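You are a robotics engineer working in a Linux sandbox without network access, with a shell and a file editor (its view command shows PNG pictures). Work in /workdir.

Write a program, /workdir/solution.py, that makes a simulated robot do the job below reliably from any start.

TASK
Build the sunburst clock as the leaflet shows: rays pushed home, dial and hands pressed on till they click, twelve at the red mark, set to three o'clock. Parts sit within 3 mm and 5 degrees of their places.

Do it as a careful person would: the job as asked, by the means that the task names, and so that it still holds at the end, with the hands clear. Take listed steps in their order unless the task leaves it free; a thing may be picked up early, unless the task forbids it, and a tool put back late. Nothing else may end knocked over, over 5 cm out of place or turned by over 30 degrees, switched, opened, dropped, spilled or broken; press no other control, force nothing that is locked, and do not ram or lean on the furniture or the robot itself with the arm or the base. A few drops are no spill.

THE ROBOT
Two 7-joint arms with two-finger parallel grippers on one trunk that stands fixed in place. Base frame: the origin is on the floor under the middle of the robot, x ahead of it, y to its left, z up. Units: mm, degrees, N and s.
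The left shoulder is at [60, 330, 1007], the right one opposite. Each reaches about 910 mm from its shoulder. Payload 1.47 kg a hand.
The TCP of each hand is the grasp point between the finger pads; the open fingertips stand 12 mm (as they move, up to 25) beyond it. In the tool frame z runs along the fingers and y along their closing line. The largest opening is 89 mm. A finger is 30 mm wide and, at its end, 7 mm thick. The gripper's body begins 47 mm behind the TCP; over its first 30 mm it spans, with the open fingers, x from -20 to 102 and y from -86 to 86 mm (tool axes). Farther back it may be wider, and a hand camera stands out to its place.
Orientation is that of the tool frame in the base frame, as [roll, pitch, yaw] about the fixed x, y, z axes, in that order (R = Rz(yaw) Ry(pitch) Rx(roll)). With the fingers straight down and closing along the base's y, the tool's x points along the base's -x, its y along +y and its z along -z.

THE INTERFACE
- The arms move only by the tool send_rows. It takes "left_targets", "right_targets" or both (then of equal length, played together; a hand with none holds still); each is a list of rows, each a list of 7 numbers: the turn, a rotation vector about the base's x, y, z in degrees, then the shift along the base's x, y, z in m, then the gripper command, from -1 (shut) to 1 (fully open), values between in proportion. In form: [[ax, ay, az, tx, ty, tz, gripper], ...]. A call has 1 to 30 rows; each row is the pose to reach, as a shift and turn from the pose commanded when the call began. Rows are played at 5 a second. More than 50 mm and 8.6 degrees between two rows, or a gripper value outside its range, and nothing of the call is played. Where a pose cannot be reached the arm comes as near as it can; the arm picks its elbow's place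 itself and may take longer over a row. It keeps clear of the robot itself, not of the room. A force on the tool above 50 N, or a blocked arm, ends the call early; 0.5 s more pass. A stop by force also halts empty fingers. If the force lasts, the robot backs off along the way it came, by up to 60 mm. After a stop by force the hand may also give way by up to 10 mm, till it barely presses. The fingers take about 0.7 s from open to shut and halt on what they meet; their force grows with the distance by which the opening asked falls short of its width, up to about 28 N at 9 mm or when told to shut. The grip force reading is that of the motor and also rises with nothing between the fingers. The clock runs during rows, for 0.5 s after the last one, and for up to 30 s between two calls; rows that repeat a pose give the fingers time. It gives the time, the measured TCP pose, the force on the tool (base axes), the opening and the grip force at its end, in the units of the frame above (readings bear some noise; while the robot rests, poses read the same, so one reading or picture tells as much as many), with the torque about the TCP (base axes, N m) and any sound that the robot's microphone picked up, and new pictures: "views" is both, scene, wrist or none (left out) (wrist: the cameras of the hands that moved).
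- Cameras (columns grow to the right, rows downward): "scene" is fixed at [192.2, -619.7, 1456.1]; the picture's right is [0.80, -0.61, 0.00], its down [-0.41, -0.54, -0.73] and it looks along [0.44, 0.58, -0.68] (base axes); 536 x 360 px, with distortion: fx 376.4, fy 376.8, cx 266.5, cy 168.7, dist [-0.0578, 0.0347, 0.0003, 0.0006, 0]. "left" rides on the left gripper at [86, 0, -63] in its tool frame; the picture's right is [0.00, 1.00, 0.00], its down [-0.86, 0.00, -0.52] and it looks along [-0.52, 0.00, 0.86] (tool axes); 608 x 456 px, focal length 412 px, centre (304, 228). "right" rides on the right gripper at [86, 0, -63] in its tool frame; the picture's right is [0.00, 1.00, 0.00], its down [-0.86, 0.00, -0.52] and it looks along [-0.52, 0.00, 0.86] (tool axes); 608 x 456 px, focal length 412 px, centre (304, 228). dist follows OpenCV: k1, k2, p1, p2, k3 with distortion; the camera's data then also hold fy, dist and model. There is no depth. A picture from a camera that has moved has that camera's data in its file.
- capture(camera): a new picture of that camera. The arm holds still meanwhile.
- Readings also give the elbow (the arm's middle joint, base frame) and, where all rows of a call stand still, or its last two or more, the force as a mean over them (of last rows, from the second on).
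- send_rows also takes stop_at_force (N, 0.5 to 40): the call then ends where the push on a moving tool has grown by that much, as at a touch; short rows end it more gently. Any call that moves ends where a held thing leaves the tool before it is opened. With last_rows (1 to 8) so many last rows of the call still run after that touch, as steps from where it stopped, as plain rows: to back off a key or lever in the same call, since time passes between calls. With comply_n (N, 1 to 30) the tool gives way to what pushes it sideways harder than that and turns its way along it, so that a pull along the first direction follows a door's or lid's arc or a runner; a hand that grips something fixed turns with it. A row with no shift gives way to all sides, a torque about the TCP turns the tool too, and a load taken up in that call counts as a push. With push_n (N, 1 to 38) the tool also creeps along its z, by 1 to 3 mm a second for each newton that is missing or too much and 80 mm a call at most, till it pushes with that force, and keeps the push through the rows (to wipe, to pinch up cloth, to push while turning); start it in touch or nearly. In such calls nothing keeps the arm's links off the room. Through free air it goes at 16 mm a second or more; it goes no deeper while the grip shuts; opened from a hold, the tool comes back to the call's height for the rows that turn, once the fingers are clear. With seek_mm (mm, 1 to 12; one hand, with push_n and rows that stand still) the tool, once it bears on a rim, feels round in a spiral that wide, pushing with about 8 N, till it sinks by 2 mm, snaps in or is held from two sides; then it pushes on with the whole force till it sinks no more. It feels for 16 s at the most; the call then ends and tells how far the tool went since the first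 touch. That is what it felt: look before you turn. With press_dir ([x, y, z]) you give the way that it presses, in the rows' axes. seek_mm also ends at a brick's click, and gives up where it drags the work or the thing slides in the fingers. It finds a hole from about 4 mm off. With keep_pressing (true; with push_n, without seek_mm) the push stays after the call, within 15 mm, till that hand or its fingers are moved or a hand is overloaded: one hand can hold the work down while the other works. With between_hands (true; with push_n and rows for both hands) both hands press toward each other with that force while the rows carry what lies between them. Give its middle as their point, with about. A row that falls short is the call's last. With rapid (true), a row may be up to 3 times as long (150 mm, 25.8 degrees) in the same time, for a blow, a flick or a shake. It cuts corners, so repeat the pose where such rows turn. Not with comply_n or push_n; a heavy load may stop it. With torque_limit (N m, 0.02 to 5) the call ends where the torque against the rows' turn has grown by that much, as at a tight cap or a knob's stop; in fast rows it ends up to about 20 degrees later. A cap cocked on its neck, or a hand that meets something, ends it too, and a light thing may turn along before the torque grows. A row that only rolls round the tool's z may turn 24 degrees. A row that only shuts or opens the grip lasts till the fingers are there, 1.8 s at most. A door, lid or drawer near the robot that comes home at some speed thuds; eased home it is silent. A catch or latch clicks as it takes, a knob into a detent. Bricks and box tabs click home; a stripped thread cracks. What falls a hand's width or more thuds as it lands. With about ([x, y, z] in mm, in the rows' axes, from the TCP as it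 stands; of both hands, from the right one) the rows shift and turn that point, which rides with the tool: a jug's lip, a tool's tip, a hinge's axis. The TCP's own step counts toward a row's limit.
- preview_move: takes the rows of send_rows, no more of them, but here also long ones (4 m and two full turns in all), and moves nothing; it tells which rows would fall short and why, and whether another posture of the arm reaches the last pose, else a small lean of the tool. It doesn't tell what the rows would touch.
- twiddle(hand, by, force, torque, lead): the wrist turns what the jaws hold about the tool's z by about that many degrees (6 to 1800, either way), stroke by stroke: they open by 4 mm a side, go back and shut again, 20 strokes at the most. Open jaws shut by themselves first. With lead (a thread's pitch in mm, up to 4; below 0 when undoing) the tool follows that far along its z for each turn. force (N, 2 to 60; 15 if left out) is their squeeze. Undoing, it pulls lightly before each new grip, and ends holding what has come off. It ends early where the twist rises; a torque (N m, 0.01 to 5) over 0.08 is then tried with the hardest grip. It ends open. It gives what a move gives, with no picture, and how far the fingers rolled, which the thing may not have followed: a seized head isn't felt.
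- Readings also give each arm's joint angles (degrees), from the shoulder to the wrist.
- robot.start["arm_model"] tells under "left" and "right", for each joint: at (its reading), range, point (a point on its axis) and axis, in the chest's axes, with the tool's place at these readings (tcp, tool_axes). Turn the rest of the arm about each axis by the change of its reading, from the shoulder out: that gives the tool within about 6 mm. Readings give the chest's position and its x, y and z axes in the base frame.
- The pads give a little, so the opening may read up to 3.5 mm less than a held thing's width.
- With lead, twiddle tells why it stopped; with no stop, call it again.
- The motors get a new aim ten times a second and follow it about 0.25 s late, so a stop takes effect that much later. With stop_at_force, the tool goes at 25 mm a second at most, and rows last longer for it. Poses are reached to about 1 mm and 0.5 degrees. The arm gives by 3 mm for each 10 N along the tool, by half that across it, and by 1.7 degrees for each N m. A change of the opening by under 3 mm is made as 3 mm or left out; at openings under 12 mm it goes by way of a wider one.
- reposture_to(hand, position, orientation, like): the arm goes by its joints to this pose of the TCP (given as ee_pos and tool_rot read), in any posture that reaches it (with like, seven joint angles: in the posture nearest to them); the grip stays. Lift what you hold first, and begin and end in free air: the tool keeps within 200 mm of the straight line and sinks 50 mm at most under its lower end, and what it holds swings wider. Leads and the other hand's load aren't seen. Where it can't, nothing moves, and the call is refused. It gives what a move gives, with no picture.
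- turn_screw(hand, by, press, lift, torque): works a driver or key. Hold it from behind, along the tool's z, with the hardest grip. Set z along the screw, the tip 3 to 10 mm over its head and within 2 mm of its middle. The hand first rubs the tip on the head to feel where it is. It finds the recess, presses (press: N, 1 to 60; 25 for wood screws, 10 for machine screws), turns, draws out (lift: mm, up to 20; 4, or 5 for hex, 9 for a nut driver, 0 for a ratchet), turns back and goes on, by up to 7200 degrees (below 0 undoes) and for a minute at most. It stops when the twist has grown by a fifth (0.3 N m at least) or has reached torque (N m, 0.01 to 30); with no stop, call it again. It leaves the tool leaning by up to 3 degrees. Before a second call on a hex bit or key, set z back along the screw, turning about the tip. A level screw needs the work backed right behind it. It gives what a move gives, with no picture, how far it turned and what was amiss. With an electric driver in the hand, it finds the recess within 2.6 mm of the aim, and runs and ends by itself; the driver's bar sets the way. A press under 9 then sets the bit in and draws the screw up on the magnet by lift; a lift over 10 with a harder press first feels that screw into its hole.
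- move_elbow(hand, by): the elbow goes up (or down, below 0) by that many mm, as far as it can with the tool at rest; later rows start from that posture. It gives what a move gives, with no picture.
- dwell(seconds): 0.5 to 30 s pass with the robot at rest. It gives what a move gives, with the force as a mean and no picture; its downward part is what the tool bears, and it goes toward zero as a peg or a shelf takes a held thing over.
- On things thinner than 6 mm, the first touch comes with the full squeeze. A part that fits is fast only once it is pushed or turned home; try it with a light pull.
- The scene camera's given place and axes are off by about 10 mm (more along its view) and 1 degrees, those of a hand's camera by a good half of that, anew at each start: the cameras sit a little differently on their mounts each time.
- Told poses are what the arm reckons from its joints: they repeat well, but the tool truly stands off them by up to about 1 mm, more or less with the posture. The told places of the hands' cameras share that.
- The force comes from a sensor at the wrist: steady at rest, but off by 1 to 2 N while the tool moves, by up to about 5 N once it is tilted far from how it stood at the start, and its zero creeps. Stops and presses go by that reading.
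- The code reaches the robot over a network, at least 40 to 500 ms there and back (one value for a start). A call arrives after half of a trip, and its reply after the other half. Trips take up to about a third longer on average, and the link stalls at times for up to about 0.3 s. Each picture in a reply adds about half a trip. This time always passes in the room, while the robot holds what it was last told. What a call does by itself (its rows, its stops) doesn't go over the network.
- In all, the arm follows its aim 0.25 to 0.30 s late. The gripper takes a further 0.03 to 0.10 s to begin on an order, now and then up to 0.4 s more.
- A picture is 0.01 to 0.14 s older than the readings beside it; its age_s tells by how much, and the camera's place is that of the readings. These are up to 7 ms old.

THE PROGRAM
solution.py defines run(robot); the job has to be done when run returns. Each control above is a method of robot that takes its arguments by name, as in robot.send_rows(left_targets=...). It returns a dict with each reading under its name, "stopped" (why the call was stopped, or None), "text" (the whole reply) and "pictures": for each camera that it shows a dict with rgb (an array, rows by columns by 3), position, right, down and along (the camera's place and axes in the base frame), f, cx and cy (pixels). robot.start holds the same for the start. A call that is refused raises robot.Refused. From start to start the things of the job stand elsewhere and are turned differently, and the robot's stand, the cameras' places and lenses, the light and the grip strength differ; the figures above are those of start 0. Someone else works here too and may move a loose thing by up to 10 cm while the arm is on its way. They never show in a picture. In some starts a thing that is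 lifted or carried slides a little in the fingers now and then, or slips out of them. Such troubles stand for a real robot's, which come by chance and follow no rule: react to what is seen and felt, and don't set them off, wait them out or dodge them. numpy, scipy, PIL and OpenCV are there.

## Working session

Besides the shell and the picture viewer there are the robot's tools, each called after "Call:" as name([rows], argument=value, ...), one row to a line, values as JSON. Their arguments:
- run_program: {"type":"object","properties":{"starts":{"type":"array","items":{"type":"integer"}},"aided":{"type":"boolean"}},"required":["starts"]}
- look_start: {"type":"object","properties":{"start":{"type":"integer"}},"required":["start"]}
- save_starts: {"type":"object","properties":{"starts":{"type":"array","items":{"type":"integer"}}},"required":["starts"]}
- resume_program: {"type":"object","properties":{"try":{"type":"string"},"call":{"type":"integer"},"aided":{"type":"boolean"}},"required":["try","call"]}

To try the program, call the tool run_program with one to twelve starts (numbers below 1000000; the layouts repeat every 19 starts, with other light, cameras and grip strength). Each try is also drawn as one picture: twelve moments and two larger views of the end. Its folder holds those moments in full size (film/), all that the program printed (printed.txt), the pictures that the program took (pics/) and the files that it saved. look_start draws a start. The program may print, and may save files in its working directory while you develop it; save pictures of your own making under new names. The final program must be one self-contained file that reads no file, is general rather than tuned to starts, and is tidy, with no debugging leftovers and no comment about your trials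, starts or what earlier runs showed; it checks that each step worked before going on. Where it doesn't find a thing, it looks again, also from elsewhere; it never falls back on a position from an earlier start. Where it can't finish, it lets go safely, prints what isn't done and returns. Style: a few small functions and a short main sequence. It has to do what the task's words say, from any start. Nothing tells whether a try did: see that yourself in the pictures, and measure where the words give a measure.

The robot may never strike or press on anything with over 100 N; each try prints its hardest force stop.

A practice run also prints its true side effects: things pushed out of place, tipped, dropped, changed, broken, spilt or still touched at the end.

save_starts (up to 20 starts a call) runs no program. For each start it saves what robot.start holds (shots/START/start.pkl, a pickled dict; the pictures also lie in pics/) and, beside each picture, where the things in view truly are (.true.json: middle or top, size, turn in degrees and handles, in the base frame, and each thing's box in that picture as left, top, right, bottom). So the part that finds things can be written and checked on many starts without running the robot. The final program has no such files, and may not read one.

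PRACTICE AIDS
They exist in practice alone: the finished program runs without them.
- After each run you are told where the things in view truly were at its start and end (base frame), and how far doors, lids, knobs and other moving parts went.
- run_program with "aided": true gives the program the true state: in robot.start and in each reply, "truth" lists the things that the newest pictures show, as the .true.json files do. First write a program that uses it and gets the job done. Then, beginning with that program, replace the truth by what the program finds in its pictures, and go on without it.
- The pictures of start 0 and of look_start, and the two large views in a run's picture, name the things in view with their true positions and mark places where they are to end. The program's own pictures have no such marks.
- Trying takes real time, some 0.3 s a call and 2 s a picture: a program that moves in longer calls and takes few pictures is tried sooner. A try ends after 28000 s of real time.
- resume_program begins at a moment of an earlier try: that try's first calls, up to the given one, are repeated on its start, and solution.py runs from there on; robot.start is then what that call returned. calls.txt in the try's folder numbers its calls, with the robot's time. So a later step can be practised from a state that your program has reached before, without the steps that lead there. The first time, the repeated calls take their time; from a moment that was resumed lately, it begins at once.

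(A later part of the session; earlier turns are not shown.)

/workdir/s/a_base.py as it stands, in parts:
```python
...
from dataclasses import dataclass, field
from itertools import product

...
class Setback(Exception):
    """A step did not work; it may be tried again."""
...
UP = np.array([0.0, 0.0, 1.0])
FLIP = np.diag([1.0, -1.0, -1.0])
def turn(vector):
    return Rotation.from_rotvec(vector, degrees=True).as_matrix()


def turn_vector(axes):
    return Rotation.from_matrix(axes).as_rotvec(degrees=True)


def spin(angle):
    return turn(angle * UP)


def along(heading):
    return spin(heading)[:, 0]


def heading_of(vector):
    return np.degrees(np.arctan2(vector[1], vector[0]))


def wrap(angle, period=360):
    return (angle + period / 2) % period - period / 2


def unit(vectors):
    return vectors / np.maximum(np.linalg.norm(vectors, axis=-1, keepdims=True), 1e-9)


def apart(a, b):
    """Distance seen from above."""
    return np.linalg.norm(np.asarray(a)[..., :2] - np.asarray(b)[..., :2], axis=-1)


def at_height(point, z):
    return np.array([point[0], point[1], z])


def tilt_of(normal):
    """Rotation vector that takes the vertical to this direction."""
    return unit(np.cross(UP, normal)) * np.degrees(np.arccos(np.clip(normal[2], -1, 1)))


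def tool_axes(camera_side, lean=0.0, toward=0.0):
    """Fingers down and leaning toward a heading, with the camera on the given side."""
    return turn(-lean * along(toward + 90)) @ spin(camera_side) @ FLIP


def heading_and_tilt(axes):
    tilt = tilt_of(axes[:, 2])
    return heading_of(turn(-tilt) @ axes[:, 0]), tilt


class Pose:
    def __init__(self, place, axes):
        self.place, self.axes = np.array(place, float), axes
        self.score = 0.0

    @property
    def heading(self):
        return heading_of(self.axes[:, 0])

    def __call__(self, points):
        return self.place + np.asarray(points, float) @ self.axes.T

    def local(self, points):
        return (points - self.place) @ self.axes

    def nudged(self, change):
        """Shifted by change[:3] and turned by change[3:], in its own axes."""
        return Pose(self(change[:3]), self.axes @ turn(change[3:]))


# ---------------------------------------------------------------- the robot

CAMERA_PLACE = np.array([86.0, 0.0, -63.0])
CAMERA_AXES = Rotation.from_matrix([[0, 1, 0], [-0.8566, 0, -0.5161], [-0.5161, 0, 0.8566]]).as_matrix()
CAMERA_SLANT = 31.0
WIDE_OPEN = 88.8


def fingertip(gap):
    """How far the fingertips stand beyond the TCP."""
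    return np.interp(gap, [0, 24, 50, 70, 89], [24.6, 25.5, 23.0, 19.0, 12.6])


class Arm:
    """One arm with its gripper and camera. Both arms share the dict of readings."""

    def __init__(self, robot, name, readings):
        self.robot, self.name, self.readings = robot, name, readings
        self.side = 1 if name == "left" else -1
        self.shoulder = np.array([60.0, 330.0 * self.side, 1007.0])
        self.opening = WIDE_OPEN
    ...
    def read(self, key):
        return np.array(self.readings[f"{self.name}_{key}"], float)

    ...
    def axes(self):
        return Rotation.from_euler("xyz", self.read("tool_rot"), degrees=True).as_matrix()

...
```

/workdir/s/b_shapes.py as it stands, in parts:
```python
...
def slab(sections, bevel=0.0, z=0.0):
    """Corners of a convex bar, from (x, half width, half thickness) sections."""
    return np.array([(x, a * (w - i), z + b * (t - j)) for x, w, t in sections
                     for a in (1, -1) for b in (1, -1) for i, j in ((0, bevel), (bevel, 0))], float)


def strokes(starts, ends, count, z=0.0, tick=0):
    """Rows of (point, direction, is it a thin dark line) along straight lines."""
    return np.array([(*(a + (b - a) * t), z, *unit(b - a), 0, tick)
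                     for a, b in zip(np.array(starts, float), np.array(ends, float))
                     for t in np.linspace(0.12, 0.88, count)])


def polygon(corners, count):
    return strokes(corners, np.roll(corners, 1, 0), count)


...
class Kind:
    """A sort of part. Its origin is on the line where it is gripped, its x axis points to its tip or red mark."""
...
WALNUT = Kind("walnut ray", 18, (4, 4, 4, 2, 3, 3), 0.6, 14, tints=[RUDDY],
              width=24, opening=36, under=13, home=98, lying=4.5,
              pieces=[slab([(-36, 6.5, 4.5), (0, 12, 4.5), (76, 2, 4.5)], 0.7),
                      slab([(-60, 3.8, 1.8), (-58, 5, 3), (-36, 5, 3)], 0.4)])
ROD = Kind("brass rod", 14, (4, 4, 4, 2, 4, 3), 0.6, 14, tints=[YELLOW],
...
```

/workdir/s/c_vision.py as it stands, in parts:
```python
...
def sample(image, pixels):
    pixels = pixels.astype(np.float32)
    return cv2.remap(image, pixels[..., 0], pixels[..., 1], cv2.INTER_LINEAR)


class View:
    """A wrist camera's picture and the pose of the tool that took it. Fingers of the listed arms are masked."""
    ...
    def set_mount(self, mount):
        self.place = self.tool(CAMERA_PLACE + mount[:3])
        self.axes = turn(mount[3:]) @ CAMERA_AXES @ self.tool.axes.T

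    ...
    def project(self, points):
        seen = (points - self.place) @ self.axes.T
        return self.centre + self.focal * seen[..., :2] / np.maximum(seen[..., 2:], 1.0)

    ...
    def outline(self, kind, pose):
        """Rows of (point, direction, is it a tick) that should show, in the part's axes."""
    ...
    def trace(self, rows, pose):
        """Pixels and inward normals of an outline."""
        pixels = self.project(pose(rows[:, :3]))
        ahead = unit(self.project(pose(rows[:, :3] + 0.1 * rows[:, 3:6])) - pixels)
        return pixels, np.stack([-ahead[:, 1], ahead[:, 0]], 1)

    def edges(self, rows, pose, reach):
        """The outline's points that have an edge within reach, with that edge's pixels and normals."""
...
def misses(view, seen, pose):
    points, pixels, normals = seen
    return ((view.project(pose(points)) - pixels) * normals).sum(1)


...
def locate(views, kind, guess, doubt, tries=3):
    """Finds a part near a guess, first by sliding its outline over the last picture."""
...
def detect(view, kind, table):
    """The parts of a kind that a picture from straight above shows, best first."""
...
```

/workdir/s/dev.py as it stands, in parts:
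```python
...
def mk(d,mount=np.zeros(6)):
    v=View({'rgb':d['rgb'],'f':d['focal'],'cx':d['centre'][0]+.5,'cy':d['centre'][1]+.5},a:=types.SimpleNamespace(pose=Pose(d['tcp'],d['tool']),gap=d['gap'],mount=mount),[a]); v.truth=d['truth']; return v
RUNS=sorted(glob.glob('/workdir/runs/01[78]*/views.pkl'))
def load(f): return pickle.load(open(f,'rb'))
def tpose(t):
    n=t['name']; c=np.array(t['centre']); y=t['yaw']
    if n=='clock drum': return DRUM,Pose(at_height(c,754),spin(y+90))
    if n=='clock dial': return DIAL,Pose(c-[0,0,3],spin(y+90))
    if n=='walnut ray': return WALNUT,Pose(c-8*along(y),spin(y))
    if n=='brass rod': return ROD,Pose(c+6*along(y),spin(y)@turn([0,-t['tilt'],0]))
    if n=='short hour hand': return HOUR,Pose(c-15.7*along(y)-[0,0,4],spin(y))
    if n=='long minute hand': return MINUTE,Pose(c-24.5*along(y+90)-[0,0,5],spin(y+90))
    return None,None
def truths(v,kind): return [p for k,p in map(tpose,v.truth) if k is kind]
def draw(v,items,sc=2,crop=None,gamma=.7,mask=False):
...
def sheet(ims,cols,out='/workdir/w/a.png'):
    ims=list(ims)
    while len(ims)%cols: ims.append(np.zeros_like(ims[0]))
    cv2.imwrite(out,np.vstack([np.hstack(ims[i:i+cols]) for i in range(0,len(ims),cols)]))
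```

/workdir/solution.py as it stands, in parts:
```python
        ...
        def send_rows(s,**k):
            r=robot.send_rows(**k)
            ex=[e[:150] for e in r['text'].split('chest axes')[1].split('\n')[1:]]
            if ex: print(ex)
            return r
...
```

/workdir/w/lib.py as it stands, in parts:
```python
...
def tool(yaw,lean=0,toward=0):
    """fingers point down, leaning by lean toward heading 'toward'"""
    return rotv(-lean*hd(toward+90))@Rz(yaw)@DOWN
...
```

View /workdir/w/a.png

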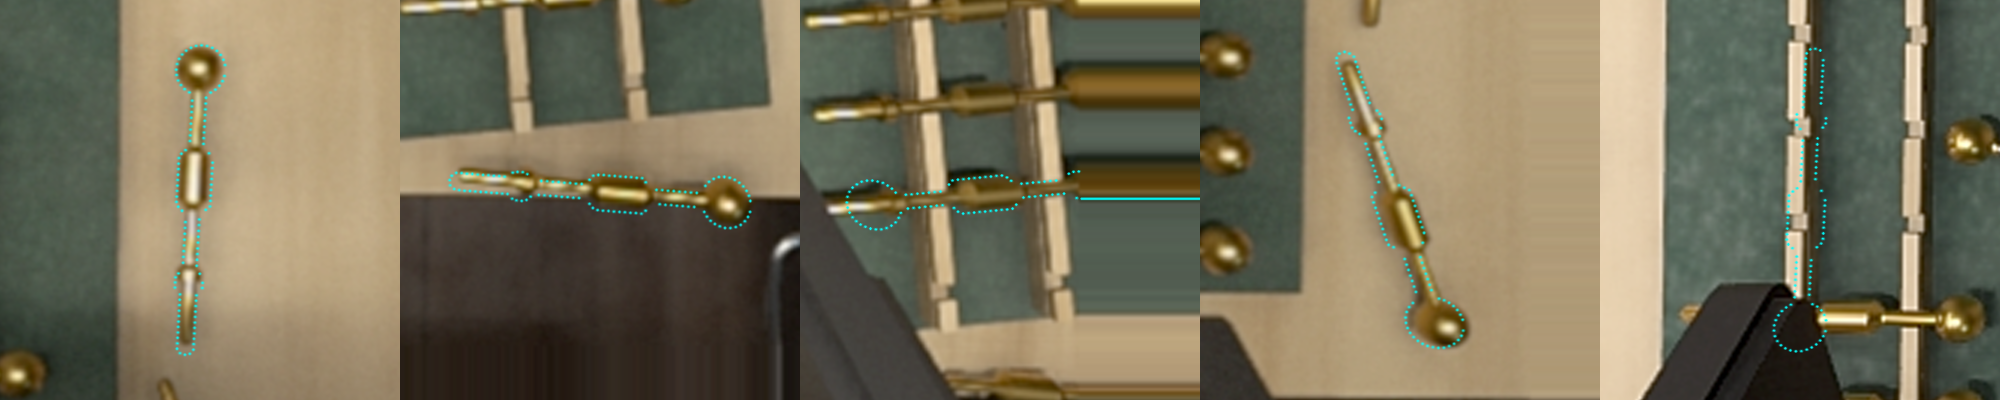

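```bash
cd /workdir/s && sed -i "s/turn(\[0,-t\['tilt'\],0\])/turn([0,-2.83*(c[2]<748),0])/" dev.py && cat > t6.py <<'E'
from dev import *
M=load('mounts.pkl'); ims=[]
for f in RUNS:
    D=load(f); k=f[-12:-10]
    for n,kind,h in [(f'rod{i}',ROD,'r') for i in range(5)]+[('ray',WALNUT,'l')]:
        if n+'_0' not in D: continue
        V=[mk(D[n+f'_{j}'],M[k+h]) for j in (0,1)]
        T=min(truths(V[1],kind),key=lambda t:np.linalg.norm(t.place-V[1].tool([0,0,56])))
        g=Pose(at_height(T.place+[2,-2,0],730+kind.height),spin(T.heading+2)); t0=time.time()
        p0=locate(V[:1],kind,g,(8,8,4,2,4,3)); p=locate(V,kind,p0,(8,8,8,3,9,2))
        print(k,n,round(p0.score,2),round(p.score,2),T.place,T.local(p.place),turn_vector(T.axes.T@p.axes),round(time.time()-t0,1))
        if n in('rod0','ray'): ims.append(draw(V[1],[(kind,p)],sc=1,crop=(200,420)))
sheet(ims,11)
E
python3 t6.py
```

```text
46 rod0 0.93 0.54 [ 870.5 -170.4  737. ] [ 0.1  0.  -2.5] [-0.1 -1.   0.1] 0.4
46 rod1 0.85 0.88 [ 666.  -148.3  737. ] [-0.2 -0.1 -1. ] [-0.3 -1.   0.6] 0.4
46 rod2 0.92 0.89 [ 630.3 -361.2  743. ] [-0.5  0.1 -1.6] [ 0.1 -2.  -0.3] 0.4
46 rod3 0.91 0.9 [ 714.9 -280.   750. ] [-1.   0.3 -0.5] [-0.  -0.4 -0.3] 0.4
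46 ray 0.84 0.84 [800.3 320.  752. ] [-4.9  1.8 -2.1] [3.4 1.9 0.7] 0.3
38 rod0 0.84 0.91 [ 500.5 -352.   737. ] [-0.2  0.1 -1.8] [ 0.1 -0.3  0.3] 0.4
38 rod1 0.88 0.86 [ 715. -330.  750.] [ 0.6  0.5 -0.2] [-0.1 -0.9 -0.1] 0.4
38 ray 0.86 0.84 [783.4 259.9 752. ] [-4.6  1.4 -2.3] [ 3.6 -0.9  0.2] 0.4
39 rod0 0.85 0.92 [ 852.  -346.6  737. ] [ 1.   0.7 -1.2] [-0.3 -0.7  0.3] 0.4
39 rod1 0.82 0.9 [ 556.  -562.5  737. ] [ 0.1  0.2 -0.7] [ 0.1 -0.9 -0.1] 0.4
39 rod2 0.92 0.91 [ 712.9 -434.   750. ] [0.7 0.5 0.2] [ 0.  -0.7 -0.2] 0.4
39 ray 0.83 0.79 [793.8 173.  752. ] [-5.9  1.9 -4.7] [4.4 1.3 0.5] 0.3
41 rod0 0.79 0.88 [ 732.  -536.2  737. ] [1.5 1.8 0.4] [ 0.1 -1.3 -0. ] 0.4
41 rod1 0.92 0.89 [ 599.3 -545.   737. ] [-1.5  0.3 -0.9] [ 0.1 -0.3  0.3] 0.4
41 rod2 0.95 0.9 [ 551.5 -370.   737. ] [-0.5 -0.6 -1.8] [-0.1  0.1 -0.4] 0.4
41 rod3 0.88 0.88 [ 660. -430.  750.] [-0.8  1.2  0.9] [-0.  -0.9 -0.1] 0.4
41 ray 0.81 0.8 [843.4 210.  752. ] [-0.1  0.4  0.1] [0.5 1.4 0.3] 0.4
42 rod0 0.83 0.91 [ 847.  -284.9  737. ] [-0.4  1.3 -1.8] [-0.2 -0.6  0.5] 0.4
42 rod1 0.84 0.91 [ 689.  -283.6  737. ] [-0.3  0.2 -0.7] [ 0.2 -1.3 -0.5] 0.4
42 rod2 0.85 0.92 [ 504.3 -455.   737. ] [ 0.2  0.1 -1.6] [0. 0. 0.] 0.4
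42 rod3 0.9 0.92 [ 642.2 -398.   750. ] [-1.3 -0.6 -1.4] [ 0.1 -0.5 -0.4] 0.4
42 ray 0.87 0.85 [794.  238.9 752. ] [-3.1  0.3 -3.1] [ 4.6  1.1 -0.2] 0.3
47 rod0 0.79 0.83 [ 680.2 -389.3  737. ] [ 0.5  2.1 -1.4] [-0.  -1.  -0.7] 0.4
47 rod1 0.91 0.89 [ 756.4 -491.   750. ] [ 1.   0.  -0.3] [ 0.  -0.6 -0.7] 0.4
47 ray 0.84 0.84 [839.6 171.  752. ] [ -7.9   6.3 -13.9] [ 0.5 -0.5 -0.5] 0.3
48 rod0 0.92 0.89 [ 740.  -185.1  737. ] [ 0.7 -0.2  0.5] [ 0.2 -1.1 -0.7] 0.3
48 rod1 0.91 0.91 [ 485.6 -345.   737. ] [ 0.2 -0.4 -1.4] [ 0.4 -0.6 -0.3] 0.3
48 rod2 0.89 0.87 [ 668.6 -311.   750. ] [0.4 0.4 0.1] [ 0.1 -0.7 -0.4] 0.4
48 ray 0.88 0.73 [798.7 320.  752. ] [-3.3  0.1 -7.6] [ 1.1 10.   0.8] 0.3
49 rod0 0.93 0.9 [ 744.  -385.4  745. ] [ 0.2 -0.1 -0.8] [ 0.2 -0.8  0.5] 0.4
49 rod1 0.85 0.85 [ 643.  -342.1  737. ] [-0.5  0.3 -1.4] [ 0.  -0.4  0. ] 0.4
49 rod2 0.78 0.89 [ 582.1 -524.8  737. ] [ 0.7  0.4 -0.8] [-0.2 -1.   0.3] 0.4
49 rod3 0.93 0.91 [ 525.2 -364.4  746. ] [-0.6 -0.2 -2.2] [-0.3 11.5 -0.2] 0.4
49 rod4 0.89 0.89 [ 645. -430.  750.] [ 0.6 -0.3 -0.3] [-0.2 -1.1  0. ] 0.4
49 ray 0.9 0.88 [789.7 161.  752. ] [-4.   0.9 -5.2] [4.7 1.  0.2] 0.3
50 rod0 0.92 0.89 [ 710. -370.  750.] [-0.5 -0.5 -0.5] [ 0.1 -0.6 -0.1] 0.4
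50 ray 0.89 0.85 [801.1 249.  752. ] [-3.9  0.6 -4. ] [3.5 1.8 0.5] 0.2
52 rod0 0.9 0.9 [ 602.  -285.6  737. ] [-0.7 -0.1 -2.2] [ 0.1 -0.1 -0.4] 0.3
52 rod1 0.84 0.9 [ 505.1 -371.   737. ] [-0.6  0.4 -1.6] [ 0.2 -0.4  0. ] 0.3
52 rod2 0.88 0.89 [ 680. -380.  750.] [-0.2 -0.3 -0.3] [-0.1 -0.9  0.1] 0.4
52 ray 0.88 0.87 [795. 242. 752.] [-4.   1.6 -4.9] [4.6 2.4 0.1] 0.3
54 rod0 0.91 0.9 [ 700.7 -424.   750. ] [ 0.2  0.  -0.1] [-0.1 -1.  -0.1] 0.3
54 ray 0.87 0.81 [789.7 205.  752. ] [-5.3  2.  -8.5] [0.6 4.5 1.3] 0.3
```

View /workdir/w/a.png

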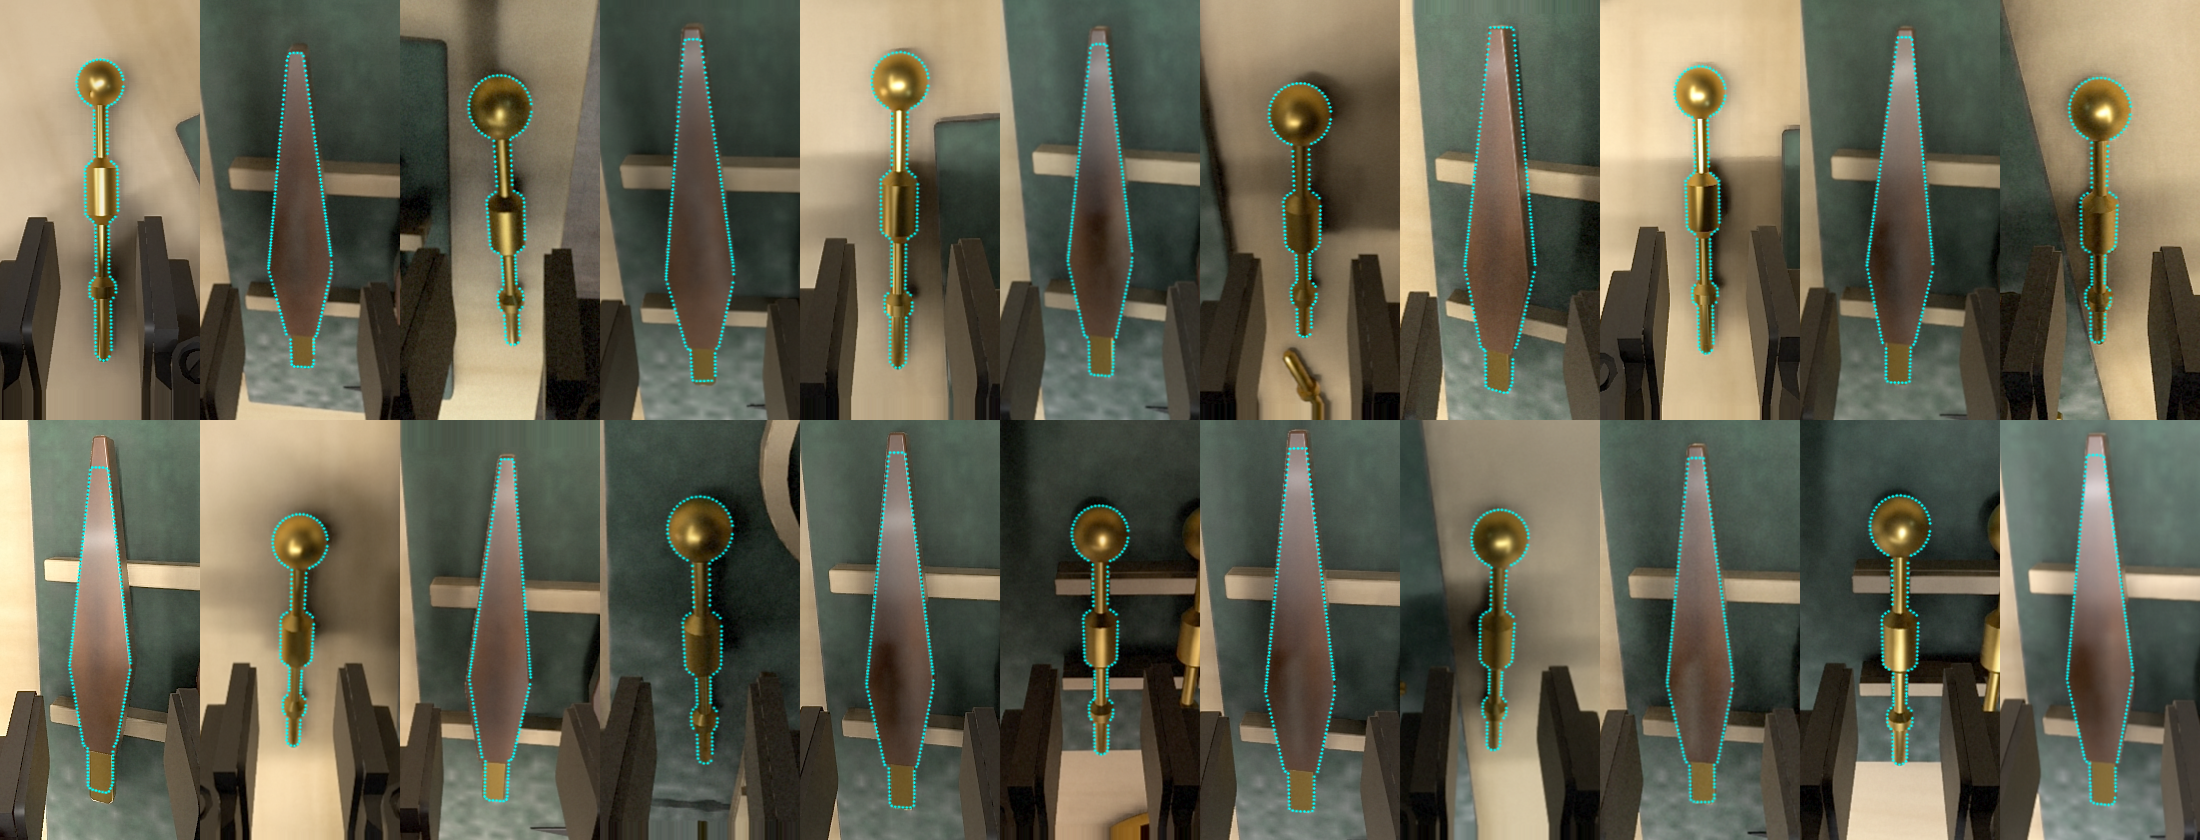

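```bash
cd /workdir/s && cat > t6.py <<'E'
from dev import *
M=load('mounts.pkl'); ims=[]
for f in RUNS:
    D=load(f); k=f[-12:-10]
    if k not in('41','47','48','54'): continue
    v=mk(D['ray_1'],M[k+'l'])
    T=min(truths(v,WALNUT),key=lambda t:np.linalg.norm(t.place-v.tool([0,0,56])))
    a=draw(v,[(WALNUT,T)],sc=2.8,crop=(260,1150)); r=View.outline; c=(v.trace(v.outline(WALNUT,T),T)[0]+.5)*2.8-.5; c=(c.min(0)+c.max(0))/2
    ims+=[a,cv2.getRectSubPix(draw(v,[],sc=2.8,gamma=.55),(260,1150),tuple(map(float,c)))]
sheet(ims,8)
E
python3 t6.py
```

```text
(no output)
```

View /workdir/w/a.png

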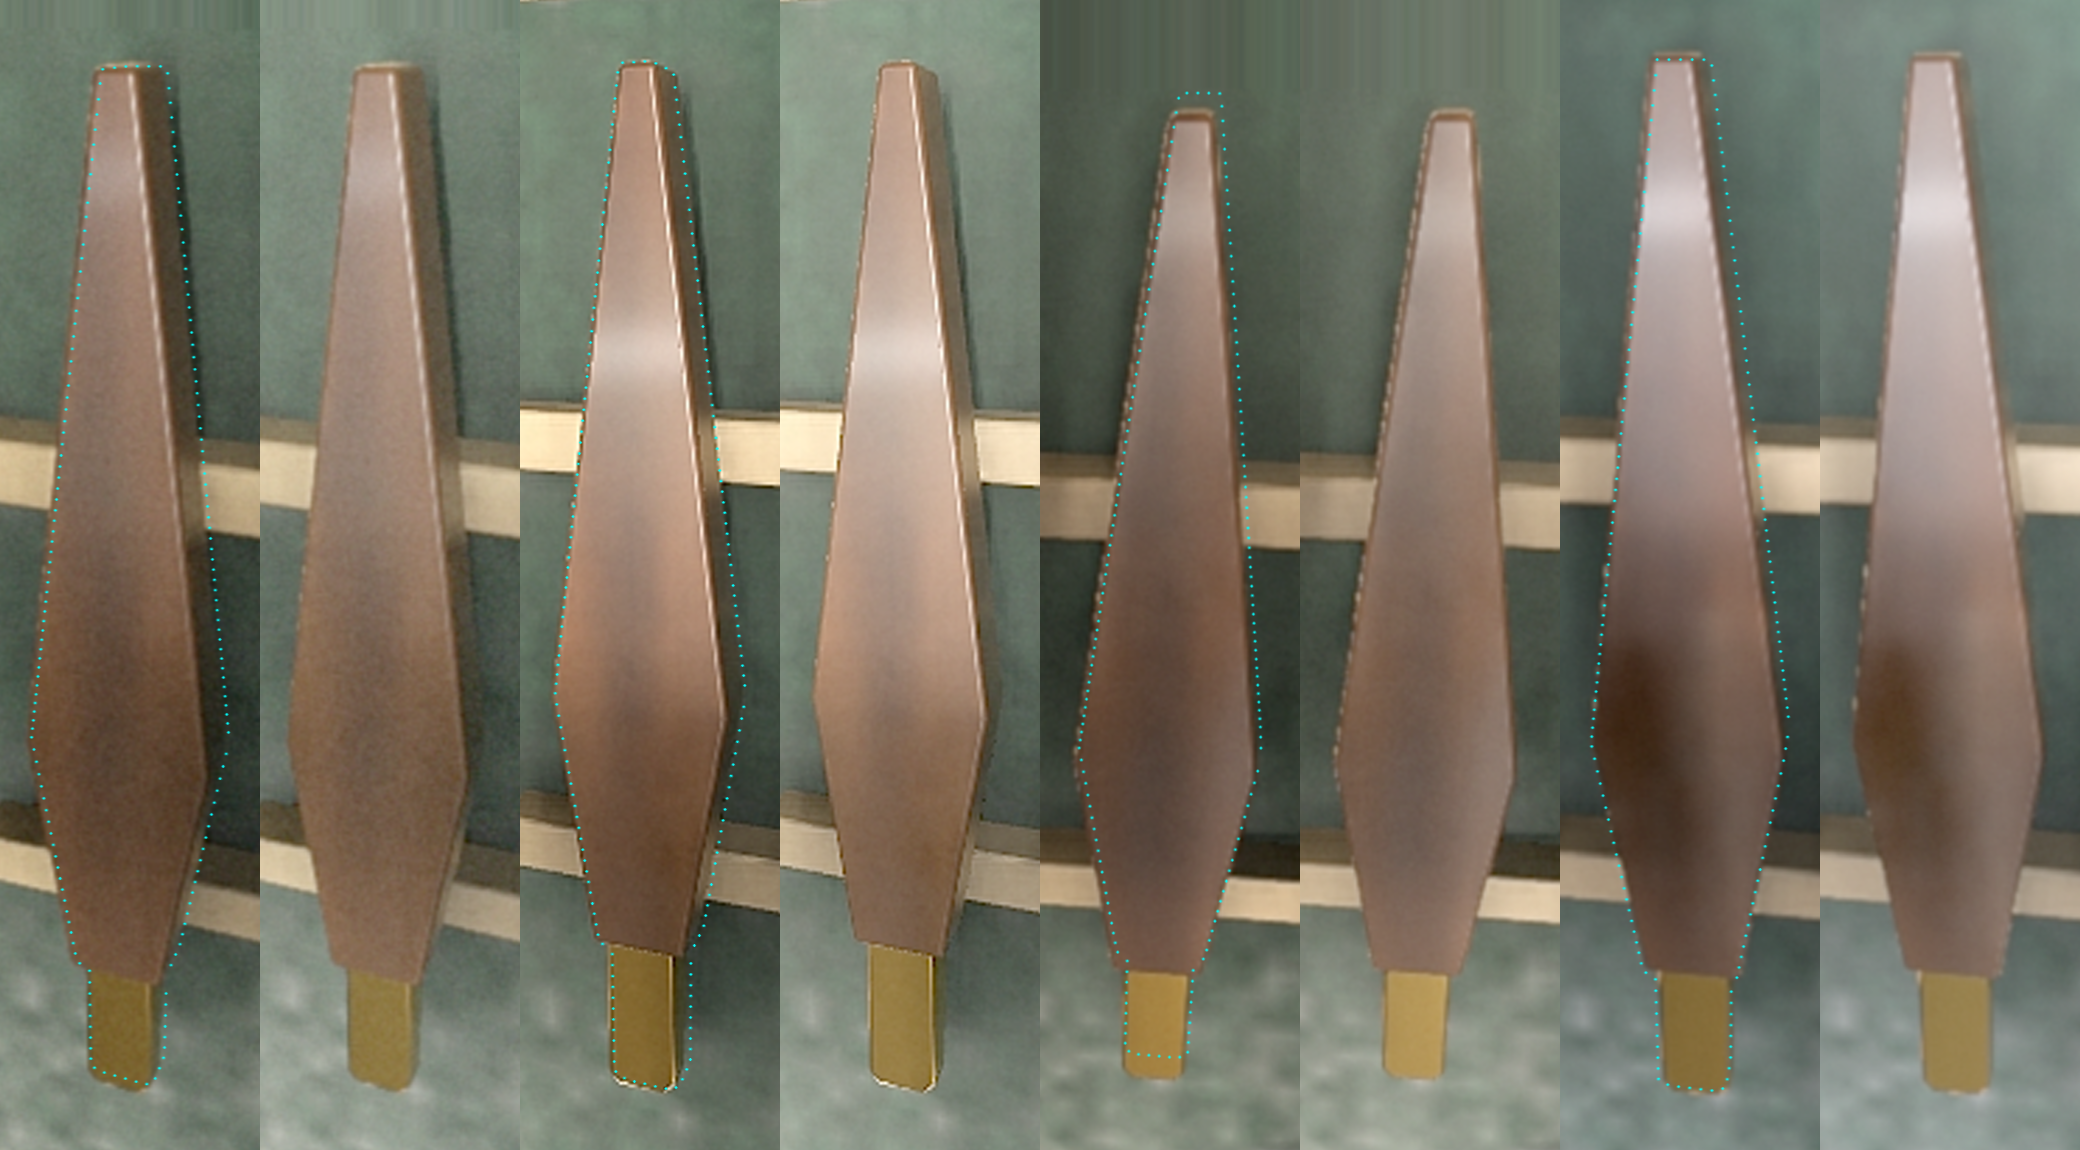

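```bash
cd /workdir/s && python3 - <<'E'
s=open('b_shapes.py').read()
s=s.replace('''              pieces=[slab([(-36, 6.5, 4.5), (0, 12, 4.5), (76, 2, 4.5)], 0.7),
                      slab([(-60, 3.8, 1.8), (-58, 5, 3), (-36, 5, 3)], 0.4)])''','''              lines=np.vstack([face([(-35.7, 6.3), (0, 11.8), (38, 6.8), (75.7, 1.8)], 10, 4.3),
                               face([(-59.8, 4.8), (-38, 4.8)], 10, 2.5)[[*range(10), *range(20, 40)]]]))''')
s=s.replace('''def polygon(corners, count):
    return strokes(corners, np.roll(corners, 1, 0), count)
''','''def polygon(corners, count, z=0.0):
    return strokes(corners, np.roll(corners, -1, 0), count, z)


def face(sections, count, z):
    """The rim of a flat top, from (x, half width) sections."""
    return polygon([*sections, *[(x, -w) for x, w in sections[::-1]]], count, z)
''')
open('b_shapes.py','w').write(s)
E
cat > t6.py <<'E'
from dev import *
M=load('mounts.pkl'); ims=[]
for f in RUNS:
    D=load(f); k=f[-12:-10]
    for n,kind,h in [('ray',WALNUT,'l')]:
        V=[mk(D[n+f'_{j}'],M[k+h]) for j in (0,1)]
        T=min(truths(V[1],kind),key=lambda t:np.linalg.norm(t.place-V[1].tool([0,0,56])))
        g=Pose(at_height(T.place+[2,-2,0],730+kind.height),spin(T.heading+2)); t0=time.time()
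        p0=locate(V[:1],kind,g,(8,8,4,2,4,3)); p=locate(V,kind,p0,(8,8,8,3,9,2))
        o=mk(D['s_left'],M[k+h]); q0=min(detect(o,kind,730),key=lambda q:apart(q.place,T.place)); q=locate([o,V[1]],kind,q0,(8,8,8,3,9,2))
        print(k,round(p0.score,2),round(p.score,2),T.local(p.place),turn_vector(T.axes.T@p.axes),'|',round(q0.score,2),round(q.score,2),T.local(q.place),turn_vector(T.axes.T@q.axes))
E
python3 t6.py
```

```text
46 0.87 0.83 [-0.8  0.6  3. ] [ 0.3 -0.4  0.2] | 0.65 0.8 [0.4 0.7 3.1] [0.2 0.6 0.4]
38 0.86 0.84 [-0.7  0.7  1.2] [-0.5 -0.1  0.2] | 0.74 0.76 [-0.8  0.8  1. ] [-0.3  0.2  0.2]
39 0.85 0.82 [0.3 0.1 2. ] [-0.3 -0.4  0.2] | 0.75 0.69 [-0.7  0.4  1.3] [ 0.4 -0.8 -0.1]
41 0.88 0.86 [0.4 0.  1.1] [0.3 0.5 0.1] | 0.73 0.8 [0.4 0.2 0.9] [0.  0.7 0.2]
42 0.84 0.84 [-0.5 -0.4  0.3] [-0.5  0.1 -0.3] | 0.81 0.77 [-0.4 -0.3  0.7] [-0.  -0.3 -0.4]
47 0.9 0.86 [-0.1  0.3 -0.3] [-1.8  0.2 -0.5] | 0.87 0.85 [-0.3  0.3 -0. ] [-1.2 -0.3 -0.7]
48 0.83 0.25 [-1.9  0.5  0.5] [-0.2  2.   0. ] | 0.69 -0.0 [-1.8  0.6  1.1] [-0.1  1.5  0.1]
49 0.91 0.88 [ 0.5 -0.5  0. ] [-0.8 -0.  -0.1] | 0.84 0.87 [ 0.5 -0.4  0.2] [-0.1 -0.1 -0.1]
50 0.89 0.87 [ 0.1 -0.4  0.3] [0.1 0.3 0.1] | 0.71 0.82 [ 0.1 -0.2  0.2] [-0.3  0.6  0.2]
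52 0.88 0.86 [-0.4  0.5  0.2] [-0.   0.4 -0.1] | 0.77 0.81 [-0.4  0.4  0.6] [ 0.1 -0.1 -0.1]
54 0.86 0.82 [-0.   0.1 -0.6] [0.2 0.8 0.5] | 0.83 0.78 [ 0.1 -0.  -0.1] [0.2 0.1 0.4]
```

```bash
cd /workdir/s && python3 - <<'E'
a=open('a_base.py').read()
a=a[:a.index('class Pose')]+'''class Pose:
    def __init__(self, place, axes):
        self.place, self.axes = np.array(place, float), axes
        self.score = 0.0

    @property
    def heading(self):
        return heading_of(self.axes[:, 0])

    def __call__(self, points):
        return self.place + np.asarray(points, float) @ self.axes.T

    def __matmul__(self, other):
        return Pose(self(other.place), self.axes @ other.axes)

    def inverse(self):
        return Pose(-self.place @ self.axes, self.axes.T)

    def local(self, points):
        return (points - self.place) @ self.axes

    def nudged(self, change):
        """Shifted by change[:3] and turned by change[3:], in its own axes."""
        return Pose(self(change[:3]), self.axes @ turn(change[3:]))

    def shifted(self, shift):
        return Pose(self.place + shift, self.axes)


# ---------------------------------------------------------------- the robot

CAMERA_PLACE = np.array([86.0, 0.0, -63.0])
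CAMERA_AXES = Rotation.from_matrix([[0, 1, 0], [-0.8566, 0, -0.5161], [-0.5161, 0, 0.8566]]).as_matrix()
CAMERA_SLANT = 31.0
WIDE_OPEN = 88.8
STILL = (np.zeros(3), np.zeros(3))


def fingertip(gap):
    """How far the fingertips stand beyond the TCP."""
    return np.interp(gap, [0, 24, 50, 70, 89], [24.6, 25.5, 23.0, 19.0, 12.6])


class Arm:
    """One arm with its gripper and camera. Both arms share the dict of readings."""

    def __init__(self, robot, name, readings):
        self.robot, self.name, self.readings = robot, name, readings
        self.side = 1 if name == "left" else -1
        self.shoulder = np.array([60.0, 330.0 * self.side, 1007.0])
        self.partner = None
        self.opening = WIDE_OPEN
        self.mount = np.zeros(6)
        self.wound = self.outward(self.tcp) + self.side * self.read("joint angles")[6]
        self.track_heading()

    def read(self, key):
        return np.array(self.readings[f"{self.name}_{key}"], float)

    @property
    def tcp(self):
        return self.read("ee_pos")

    @property
    def pose(self):
        return Pose(self.tcp, Rotation.from_euler("xyz", self.read("tool_rot"), degrees=True).as_matrix())

    @property
    def gap(self):
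        return float(self.read("finger_gap"))

    def outward(self, point):
        return heading_of(point - self.shoulder)

    def reaches(self, point, fingers):
        """Can the fingers get down to this point on the table, pointing that way?"""
        lean = np.degrees(np.arcsin(fingers @ along(self.outward(point))))
        return apart(point, self.shoulder) <= np.interp(lean, [-45, 0, 20, 30, 40, 50], [470, 715, 795, 825, 850, 868])

    def track_heading(self):
        """Keeps the camera's side as an angle that counts whole turns."""
        self.wound += wrap(heading_and_tilt(self.pose.axes @ FLIP)[0] - self.wound)

    def rows(self, steps):
        grip = self.opening / WIDE_OPEN * 2 - 1
        return {f"{self.name}_targets": [[*map(float, rotation), *map(float, shift / 1000), grip]
                                         for rotation, shift in steps]}

    def play(self, steps, **options):
        """Plays (turn, shift) steps. True if they ran to their end."""
        reply = self.robot.send_rows(**self.rows(steps), **options)
        self.readings.update({"heard": None, **reply})
        self.track_heading()
        return not reply["stopped"]

    def move(self, goal):
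        """Goes straight to a pose, turning the wrist the way round that its joint allows. True if it got there."""
        heading, tilt = heading_and_tilt(goal.axes @ FLIP)
        heading = self.wound + wrap(heading - self.wound)
        twist = heading - self.outward(goal.place)
        if abs(twist) > 195 and abs(heading - self.wound) > 15:
            heading -= 360 * np.sign(twist)
        for _ in range(3):
            start = self.pose
            shift, swing, leaning = goal.place - start.place, heading - self.wound, tilt_of(-start.axes[:, 2])
            count = int(max(np.linalg.norm(shift) / 35, (abs(swing) + np.linalg.norm(tilt - leaning)) / 8.4)) + 1
            parts = np.arange(1, count + 1)[:20] / count
            ways = [turn(leaning + (tilt - leaning) * t) @ tool_axes(self.wound + swing * t) for t in parts]
            if not self.play([(turn_vector(way @ start.axes.T), shift * t) for way, t in zip(ways, parts)]):
                return False
            missed = np.linalg.norm(start.place + shift * parts[-1] - self.tcp)
            if count <= 20 or missed > 10:
                return missed < 5 and abs(heading - self.wound) < 4
        return False

    def go(self, goal):
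        if not self.move(goal):
            raise Setback(f"the {self.name} hand did not get where it was sent")

    def ease(self, goal, **options):
        """A short move that ends slowly. True if it ran to its end."""
        shift, rotation = goal.place - self.tcp, turn_vector(goal.axes @ self.pose.axes.T)
        count = min(int(max(np.linalg.norm(shift), np.linalg.norm(rotation)) / 3) + 2, 28)
        parts = [*(1 - np.linspace(1, 0, count + 1)[1:] ** 2), 1]
        return self.play([(rotation * t, shift * t) for t in parts], **options)

    def settle(self, goal):
        """A short move that is corrected until the readings match."""
        for _ in range(3):
            if not self.ease(goal):
                raise Setback(f"the {self.name} hand was stopped")
            if np.linalg.norm(goal.place - self.tcp) < 0.25:
                return

    def feel(self, goal):
        """A short move that ends at a touch. Gives the way that was left."""
        self.ease(goal, stop_at_force=4)
        return np.linalg.norm(goal.place - self.tcp)

    def jaws(self, opening):
        self.opening = opening
        self.play([STILL])

    def grip(self, kind):
        self.jaws(0)
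        if not -3.5 < self.gap - kind.width < 4:
            raise Setback(f"the fingers missed the {kind.name}")

    def steady_force(self):
        self.play([STILL] * 2)
        return self.read("wrist_force")

    def view(self):
        self.play([STILL], views="wrist")
        return View(self.readings["pictures"][self.name], self, (self, self.partner))

    def look_at(self, point, distance, axes):
        self.move(Pose(point - axes @ (CAMERA_AXES[2] * distance + CAMERA_PLACE), axes))
        return self.view()

    def look_down(self, point, height):
        self.opening = WIDE_OPEN
        return self.look_at(point, height, tool_axes(0, CAMERA_SLANT, 0))

    def rise(self, z):
        if self.tcp[2] < z - 3:
            self.go(Pose(at_height(self.tcp, z), self.pose.axes))

    def park(self):
        self.move(Pose([520, 420 * self.side, 960], tool_axes(self.wound)))
'''
a=a.replace("from itertools import product","from itertools import chain, product")
open('a_base.py','w').write(a)
E
cat > d_survey.py <<'E'

# ---------------------------------------------------------------- finding things

SWEEP = 182
GRID = np.stack(np.meshgrid(np.arange(400, 1000, 4.0), np.arange(-800, 600, 4.0), 0.0, indexing="ij"), -1)[:, :, 0]
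FINGER_EDGES = Kind("fingers", 0, (9, 9, 4, 1, 1, 1), 0.5, lines=np.array([
    (*((a + (b - a) * t) * [1, side, 1]), *(unit(b - a) * [1, side, 1]), 0)
    for side in (1, -1) for t in np.linspace(0.1, 0.9, 10)
    for a, b in np.array([[(-11, 44.58, 10.61), (11, 44.58, 10.61)], [(-14.55, 44.58, -9.4), (-14.55, 44.58, 6.6)],
                          [(15.17, 47.6, 10.34), (15.17, 51.1, 10.34)], [(15.98, 51.42, -3.4), (15.98, 51.42, 8.6)]])]))


class Job:
    """The arms and what is known of the room."""

    def __init__(self, robot):
        readings = dict(robot.start)
        self.left, self.right = Arm(robot, "left", readings), Arm(robot, "right", readings)
        self.left.partner, self.right.partner = self.right, self.left
        self.table = 730.0                              # its height, measured with the cameras' mounts
        self.clock = Pose([650, 0, 754], np.eye(3))     # middle of the drum's top, x toward the red mark
        self.spot = None                                # where the clock has room to turn
        self.lanes = {}                                 # headings from which the rays go in

    def nearer_arm(self):
        return self.left if self.clock.place[1] > 0 else self.right


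def expect(views, kind, guess, doubt):
    pose = locate(views, kind, guess, doubt)
    if pose.score < 0.5:
        raise Setback(f"the {kind.name} is not where it was")
    return pose


def sightings(job, arm, kind, wanted):
    """Places where a part seems to be, from one outlook after another."""
    for x, y in product((685, 590, 780), (250, 470, 20)):
        view = arm.look_down(np.array([x, y * arm.side, job.table]), 470)
        found = [pose for pose in detect(view, kind, job.table) if wanted(pose)]
        found.sort(key=lambda pose: apart(pose.place, job.clock.place) if kind.lying else -pose.score)
        yield from (pose.place for pose in found[:4])


def find(job, arm, kind, hints=(), wanted=lambda pose: True, height=250):
    """Gives a view of a part from straight above, and its pose."""
    for place in chain(hints, sightings(job, arm, kind, wanted)):
        view = arm.look_down(place, height)
        for pose in detect(view, kind, job.table):
            if wanted(pose) and apart(pose.place, place) < 0.25 * height:
                return view, pose
    raise Setback(f"no {kind.name} is in sight")


def level(job, pose):
    return Pose(at_height(pose.place, job.table + DRUM.height), spin(pose.heading))


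def find_clock(job, arm):
    view, drum = find(job, arm, DRUM, [job.clock.place], height=370)
    job.clock = level(job, expect([view], DRUM, level(job, drum), (2, 2, 0.3, 0.1, 0.1, 1)))
    return view


def see_fingers(arm, views):
    """A view of the open fingers against the brightest of several backgrounds, and their edges in it."""
    view = View({**views[0].picture, "rgb": np.max([v.rgb for v in views], 0)}, arm, ())
    fits = [locate([view], FINGER_EDGES, view.tool.nudged([0, 0, z, 0, 0, 0]), FINGER_EDGES.doubt, 1)
            for z in range(-16, 17, 4)]
    return view, view.edges(FINGER_EDGES.lines, max(fits, key=lambda fit: fit.score), 2)


def calibrate(job, arm):
    """Works out how the camera sits on the hand, from the drum and the fingertips. Gives the table's height."""
    drum = find(job, arm, DRUM, [job.clock.place], height=400)[1]
    job.clock, outward = drum, arm.outward(drum.place)
    views = [arm.look_at(drum.place + aside * along(outward + 90), distance, tool_axes(outward, 25, outward))
             for distance, aside in ((320, 0), (220, 65), (220, -65), (150, 0))]
    marks = [view.edges(DRUM_MARKS, expect([view], DRUM, drum, (8, 8, 12, 1, 1, 3)), 2) for view in views]
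    fingers, tips = see_fingers(arm, views)

    def errors(values):
        for view in (*views, fingers):
            view.set_mount(values[:6])
        pose = drum.nudged([*values[6:9], 0, 0, values[9]])
        return np.concatenate([*(misses(view, seen, pose) / 2 for view, seen in zip(views, marks)),
                               misses(fingers, tips, fingers.tool), values[:3] / 50])

    fit = least_squares(errors, least_squares(errors, np.zeros(10)).x, loss="cauchy", f_scale=0.3)
    if np.percentile(abs(fit.fun), 80) > 0.5 or len(tips[0]) < 40:
        raise Setback(f"the {arm.name} camera's pictures do not agree")
    arm.mount = fit.x[:6]
    return drum(fit.x[6:9])[2] - DRUM.height


def bare_table(view, table):
    """Which cells of the grid show plain wood."""
    red, green, blue = ndimage.gaussian_filter(view.tone, (1.5, 1.5, 0)).transpose(2, 0, 1)
    wood = (red - green > 0.02) & (abs(green - blue - 0.24) < 0.14) & (green > 4.1) & (abs(view.grain) < 0.45)
    return sample(wood * view.clear, view.project(GRID + table * UP)) > 0.5


def room_in(cells):
    return 4.0 * ndimage.distance_transform_edt(cells)


def value_at(cells, point):
    return cells.flat[np.argmin(apart(GRID, point))]


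def from_rod(points, rod):
    """Distance of points from a rod's middle line, seen from above."""
    x, y, _ = np.moveaxis(Pose(rod.place, spin(rod.heading)).local(points), -1, 0)
    return np.hypot(x - np.clip(x, -64, 50), y)


def survey(job):
    """Gives the cells of bare table and the rods that lie on it."""
    views = []
    for arm, stations in ((job.right, (-20, -245, -470)), (job.left, (60, 300))):
        arm.partner.park()
        views += [arm.look_down(np.array([685, y, job.table]), 470) for y in stations]
    find_clock(job, job.left)
    return read_table(job, views)


def read_table(job, views):
    bare = np.any([bare_table(view, job.table) for view in views], 0) | (apart(GRID, job.clock.place) < 80)
    labels = ndimage.label(ndimage.binary_opening(bare, np.ones((3, 3))))[0]
    bare = labels == value_at(labels, job.clock.place)
    holes = ndimage.label(~bare)[0]
    bare |= np.bincount(holes.ravel())[holes] < 15
    rods = [rod for view in views[:3] for rod in detect(view, ROD, job.table)]
    return bare, [rod for rod in rods if value_at(room_in(~bare), rod.place) < 30]


def choose_spot(job, bare, rods):
    """Picks the place to work at, and the headings from which the rays can be laid before the drum."""
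    x = GRID[..., 0]
    front = np.median([x[np.argmax(column), 0] for column in bare.T if column.any()])
    free = bare | (x < front + 12)
    near_rod = np.any([np.zeros_like(bare), *(from_rod(GRID, rod) < 22 for rod in rods)], 0)
    cleared = room_in(free | ndimage.binary_closing(free, np.ones((9, 9))) & near_rod)
    merit = np.minimum(cleared, SWEEP + 8) * 10 + 2 * np.minimum(room_in(free), SWEEP + 16)
    merit -= 0.1 * apart(GRID, job.clock.place) + 0.2 * abs(GRID[..., 1])
    merit[(x < front + 80) | (apart(GRID, job.left.shoulder) > 705) | (apart(GRID, job.right.shoulder) > 750)] = -1e6
    job.spot = GRID.reshape(-1, 3)[np.argmax(merit)]
    for kind, side, reach in ((WALNUT, 1, 205), (ROD, -1, 185)):
        job.lanes[kind] = side * max(range(45, 91, 5), key=lambda lane: min(
            value_at(cleared, job.spot + reach * along(side * lane)), 20) - 0.1 * abs(lane - 75))
E
cat > t7.py <<'E'
from dev import *
M=load('mounts.pkl'); ims=[]
for f in RUNS:
    D=load(f); k=f[-12:-10]
    V=[mk(D[n],M[k+('l' if 'left' in n else 'r')]) for n in ('s_mid','s_right2','s_right','s_left')]
    job=types.SimpleNamespace(table=730.,clock=truths(V[0],DRUM)[0],lanes={},left=types.SimpleNamespace(shoulder=[60,330]),right=types.SimpleNamespace(shoulder=[60,-330]))
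    bare,rods=read_table(job,V); choose_spot(job,bare,rods)
    im=np.dstack([bare*200+30]*3).astype(np.uint8)
    for r in rods: im[from_rod(GRID,r)<4]=(0,160,255)
    im[abs(apart(GRID,job.spot)-SWEEP)<2]=(0,0,255); im[abs(apart(GRID,job.clock.place)-62)<2]=(255,0,0)
    for kind,L in((WALNUT,210),(ROD,188)):
        for t in range(70,L,3): im[apart(GRID,job.spot+t*along(job.lanes[kind]))<3]=(0,160,0)
    ims.append(cv2.resize(im[::-1,::-1],None,fx=1.8,fy=1.8,interpolation=cv2.INTER_NEAREST)); print(k,job.spot,list(job.lanes.values()),len(rods))
sheet(ims,3)
E
python3 t7.py
```

```text
46 [564.  44.   0.] [55, -75] 9
38 [608.  -4.   0.] [50, -75] 0
39 [ 612. -100.    0.] [55, -75] 6
41 [640. -68.   0.] [60, -75] 2
42 [660. -40.   0.] [55, -75] 8
47 [ 616. -100.    0.] [45, -75] 3
48 [596.   0.   0.] [75, -75] 3
49 [ 600. -120.    0.] [55, -75] 4
50 [660. -40.   0.] [60, -75] 2
52 [620. -48.   0.] [60, -75] 4
54 [ 564. -160.    0.] [75, -65] 1
```

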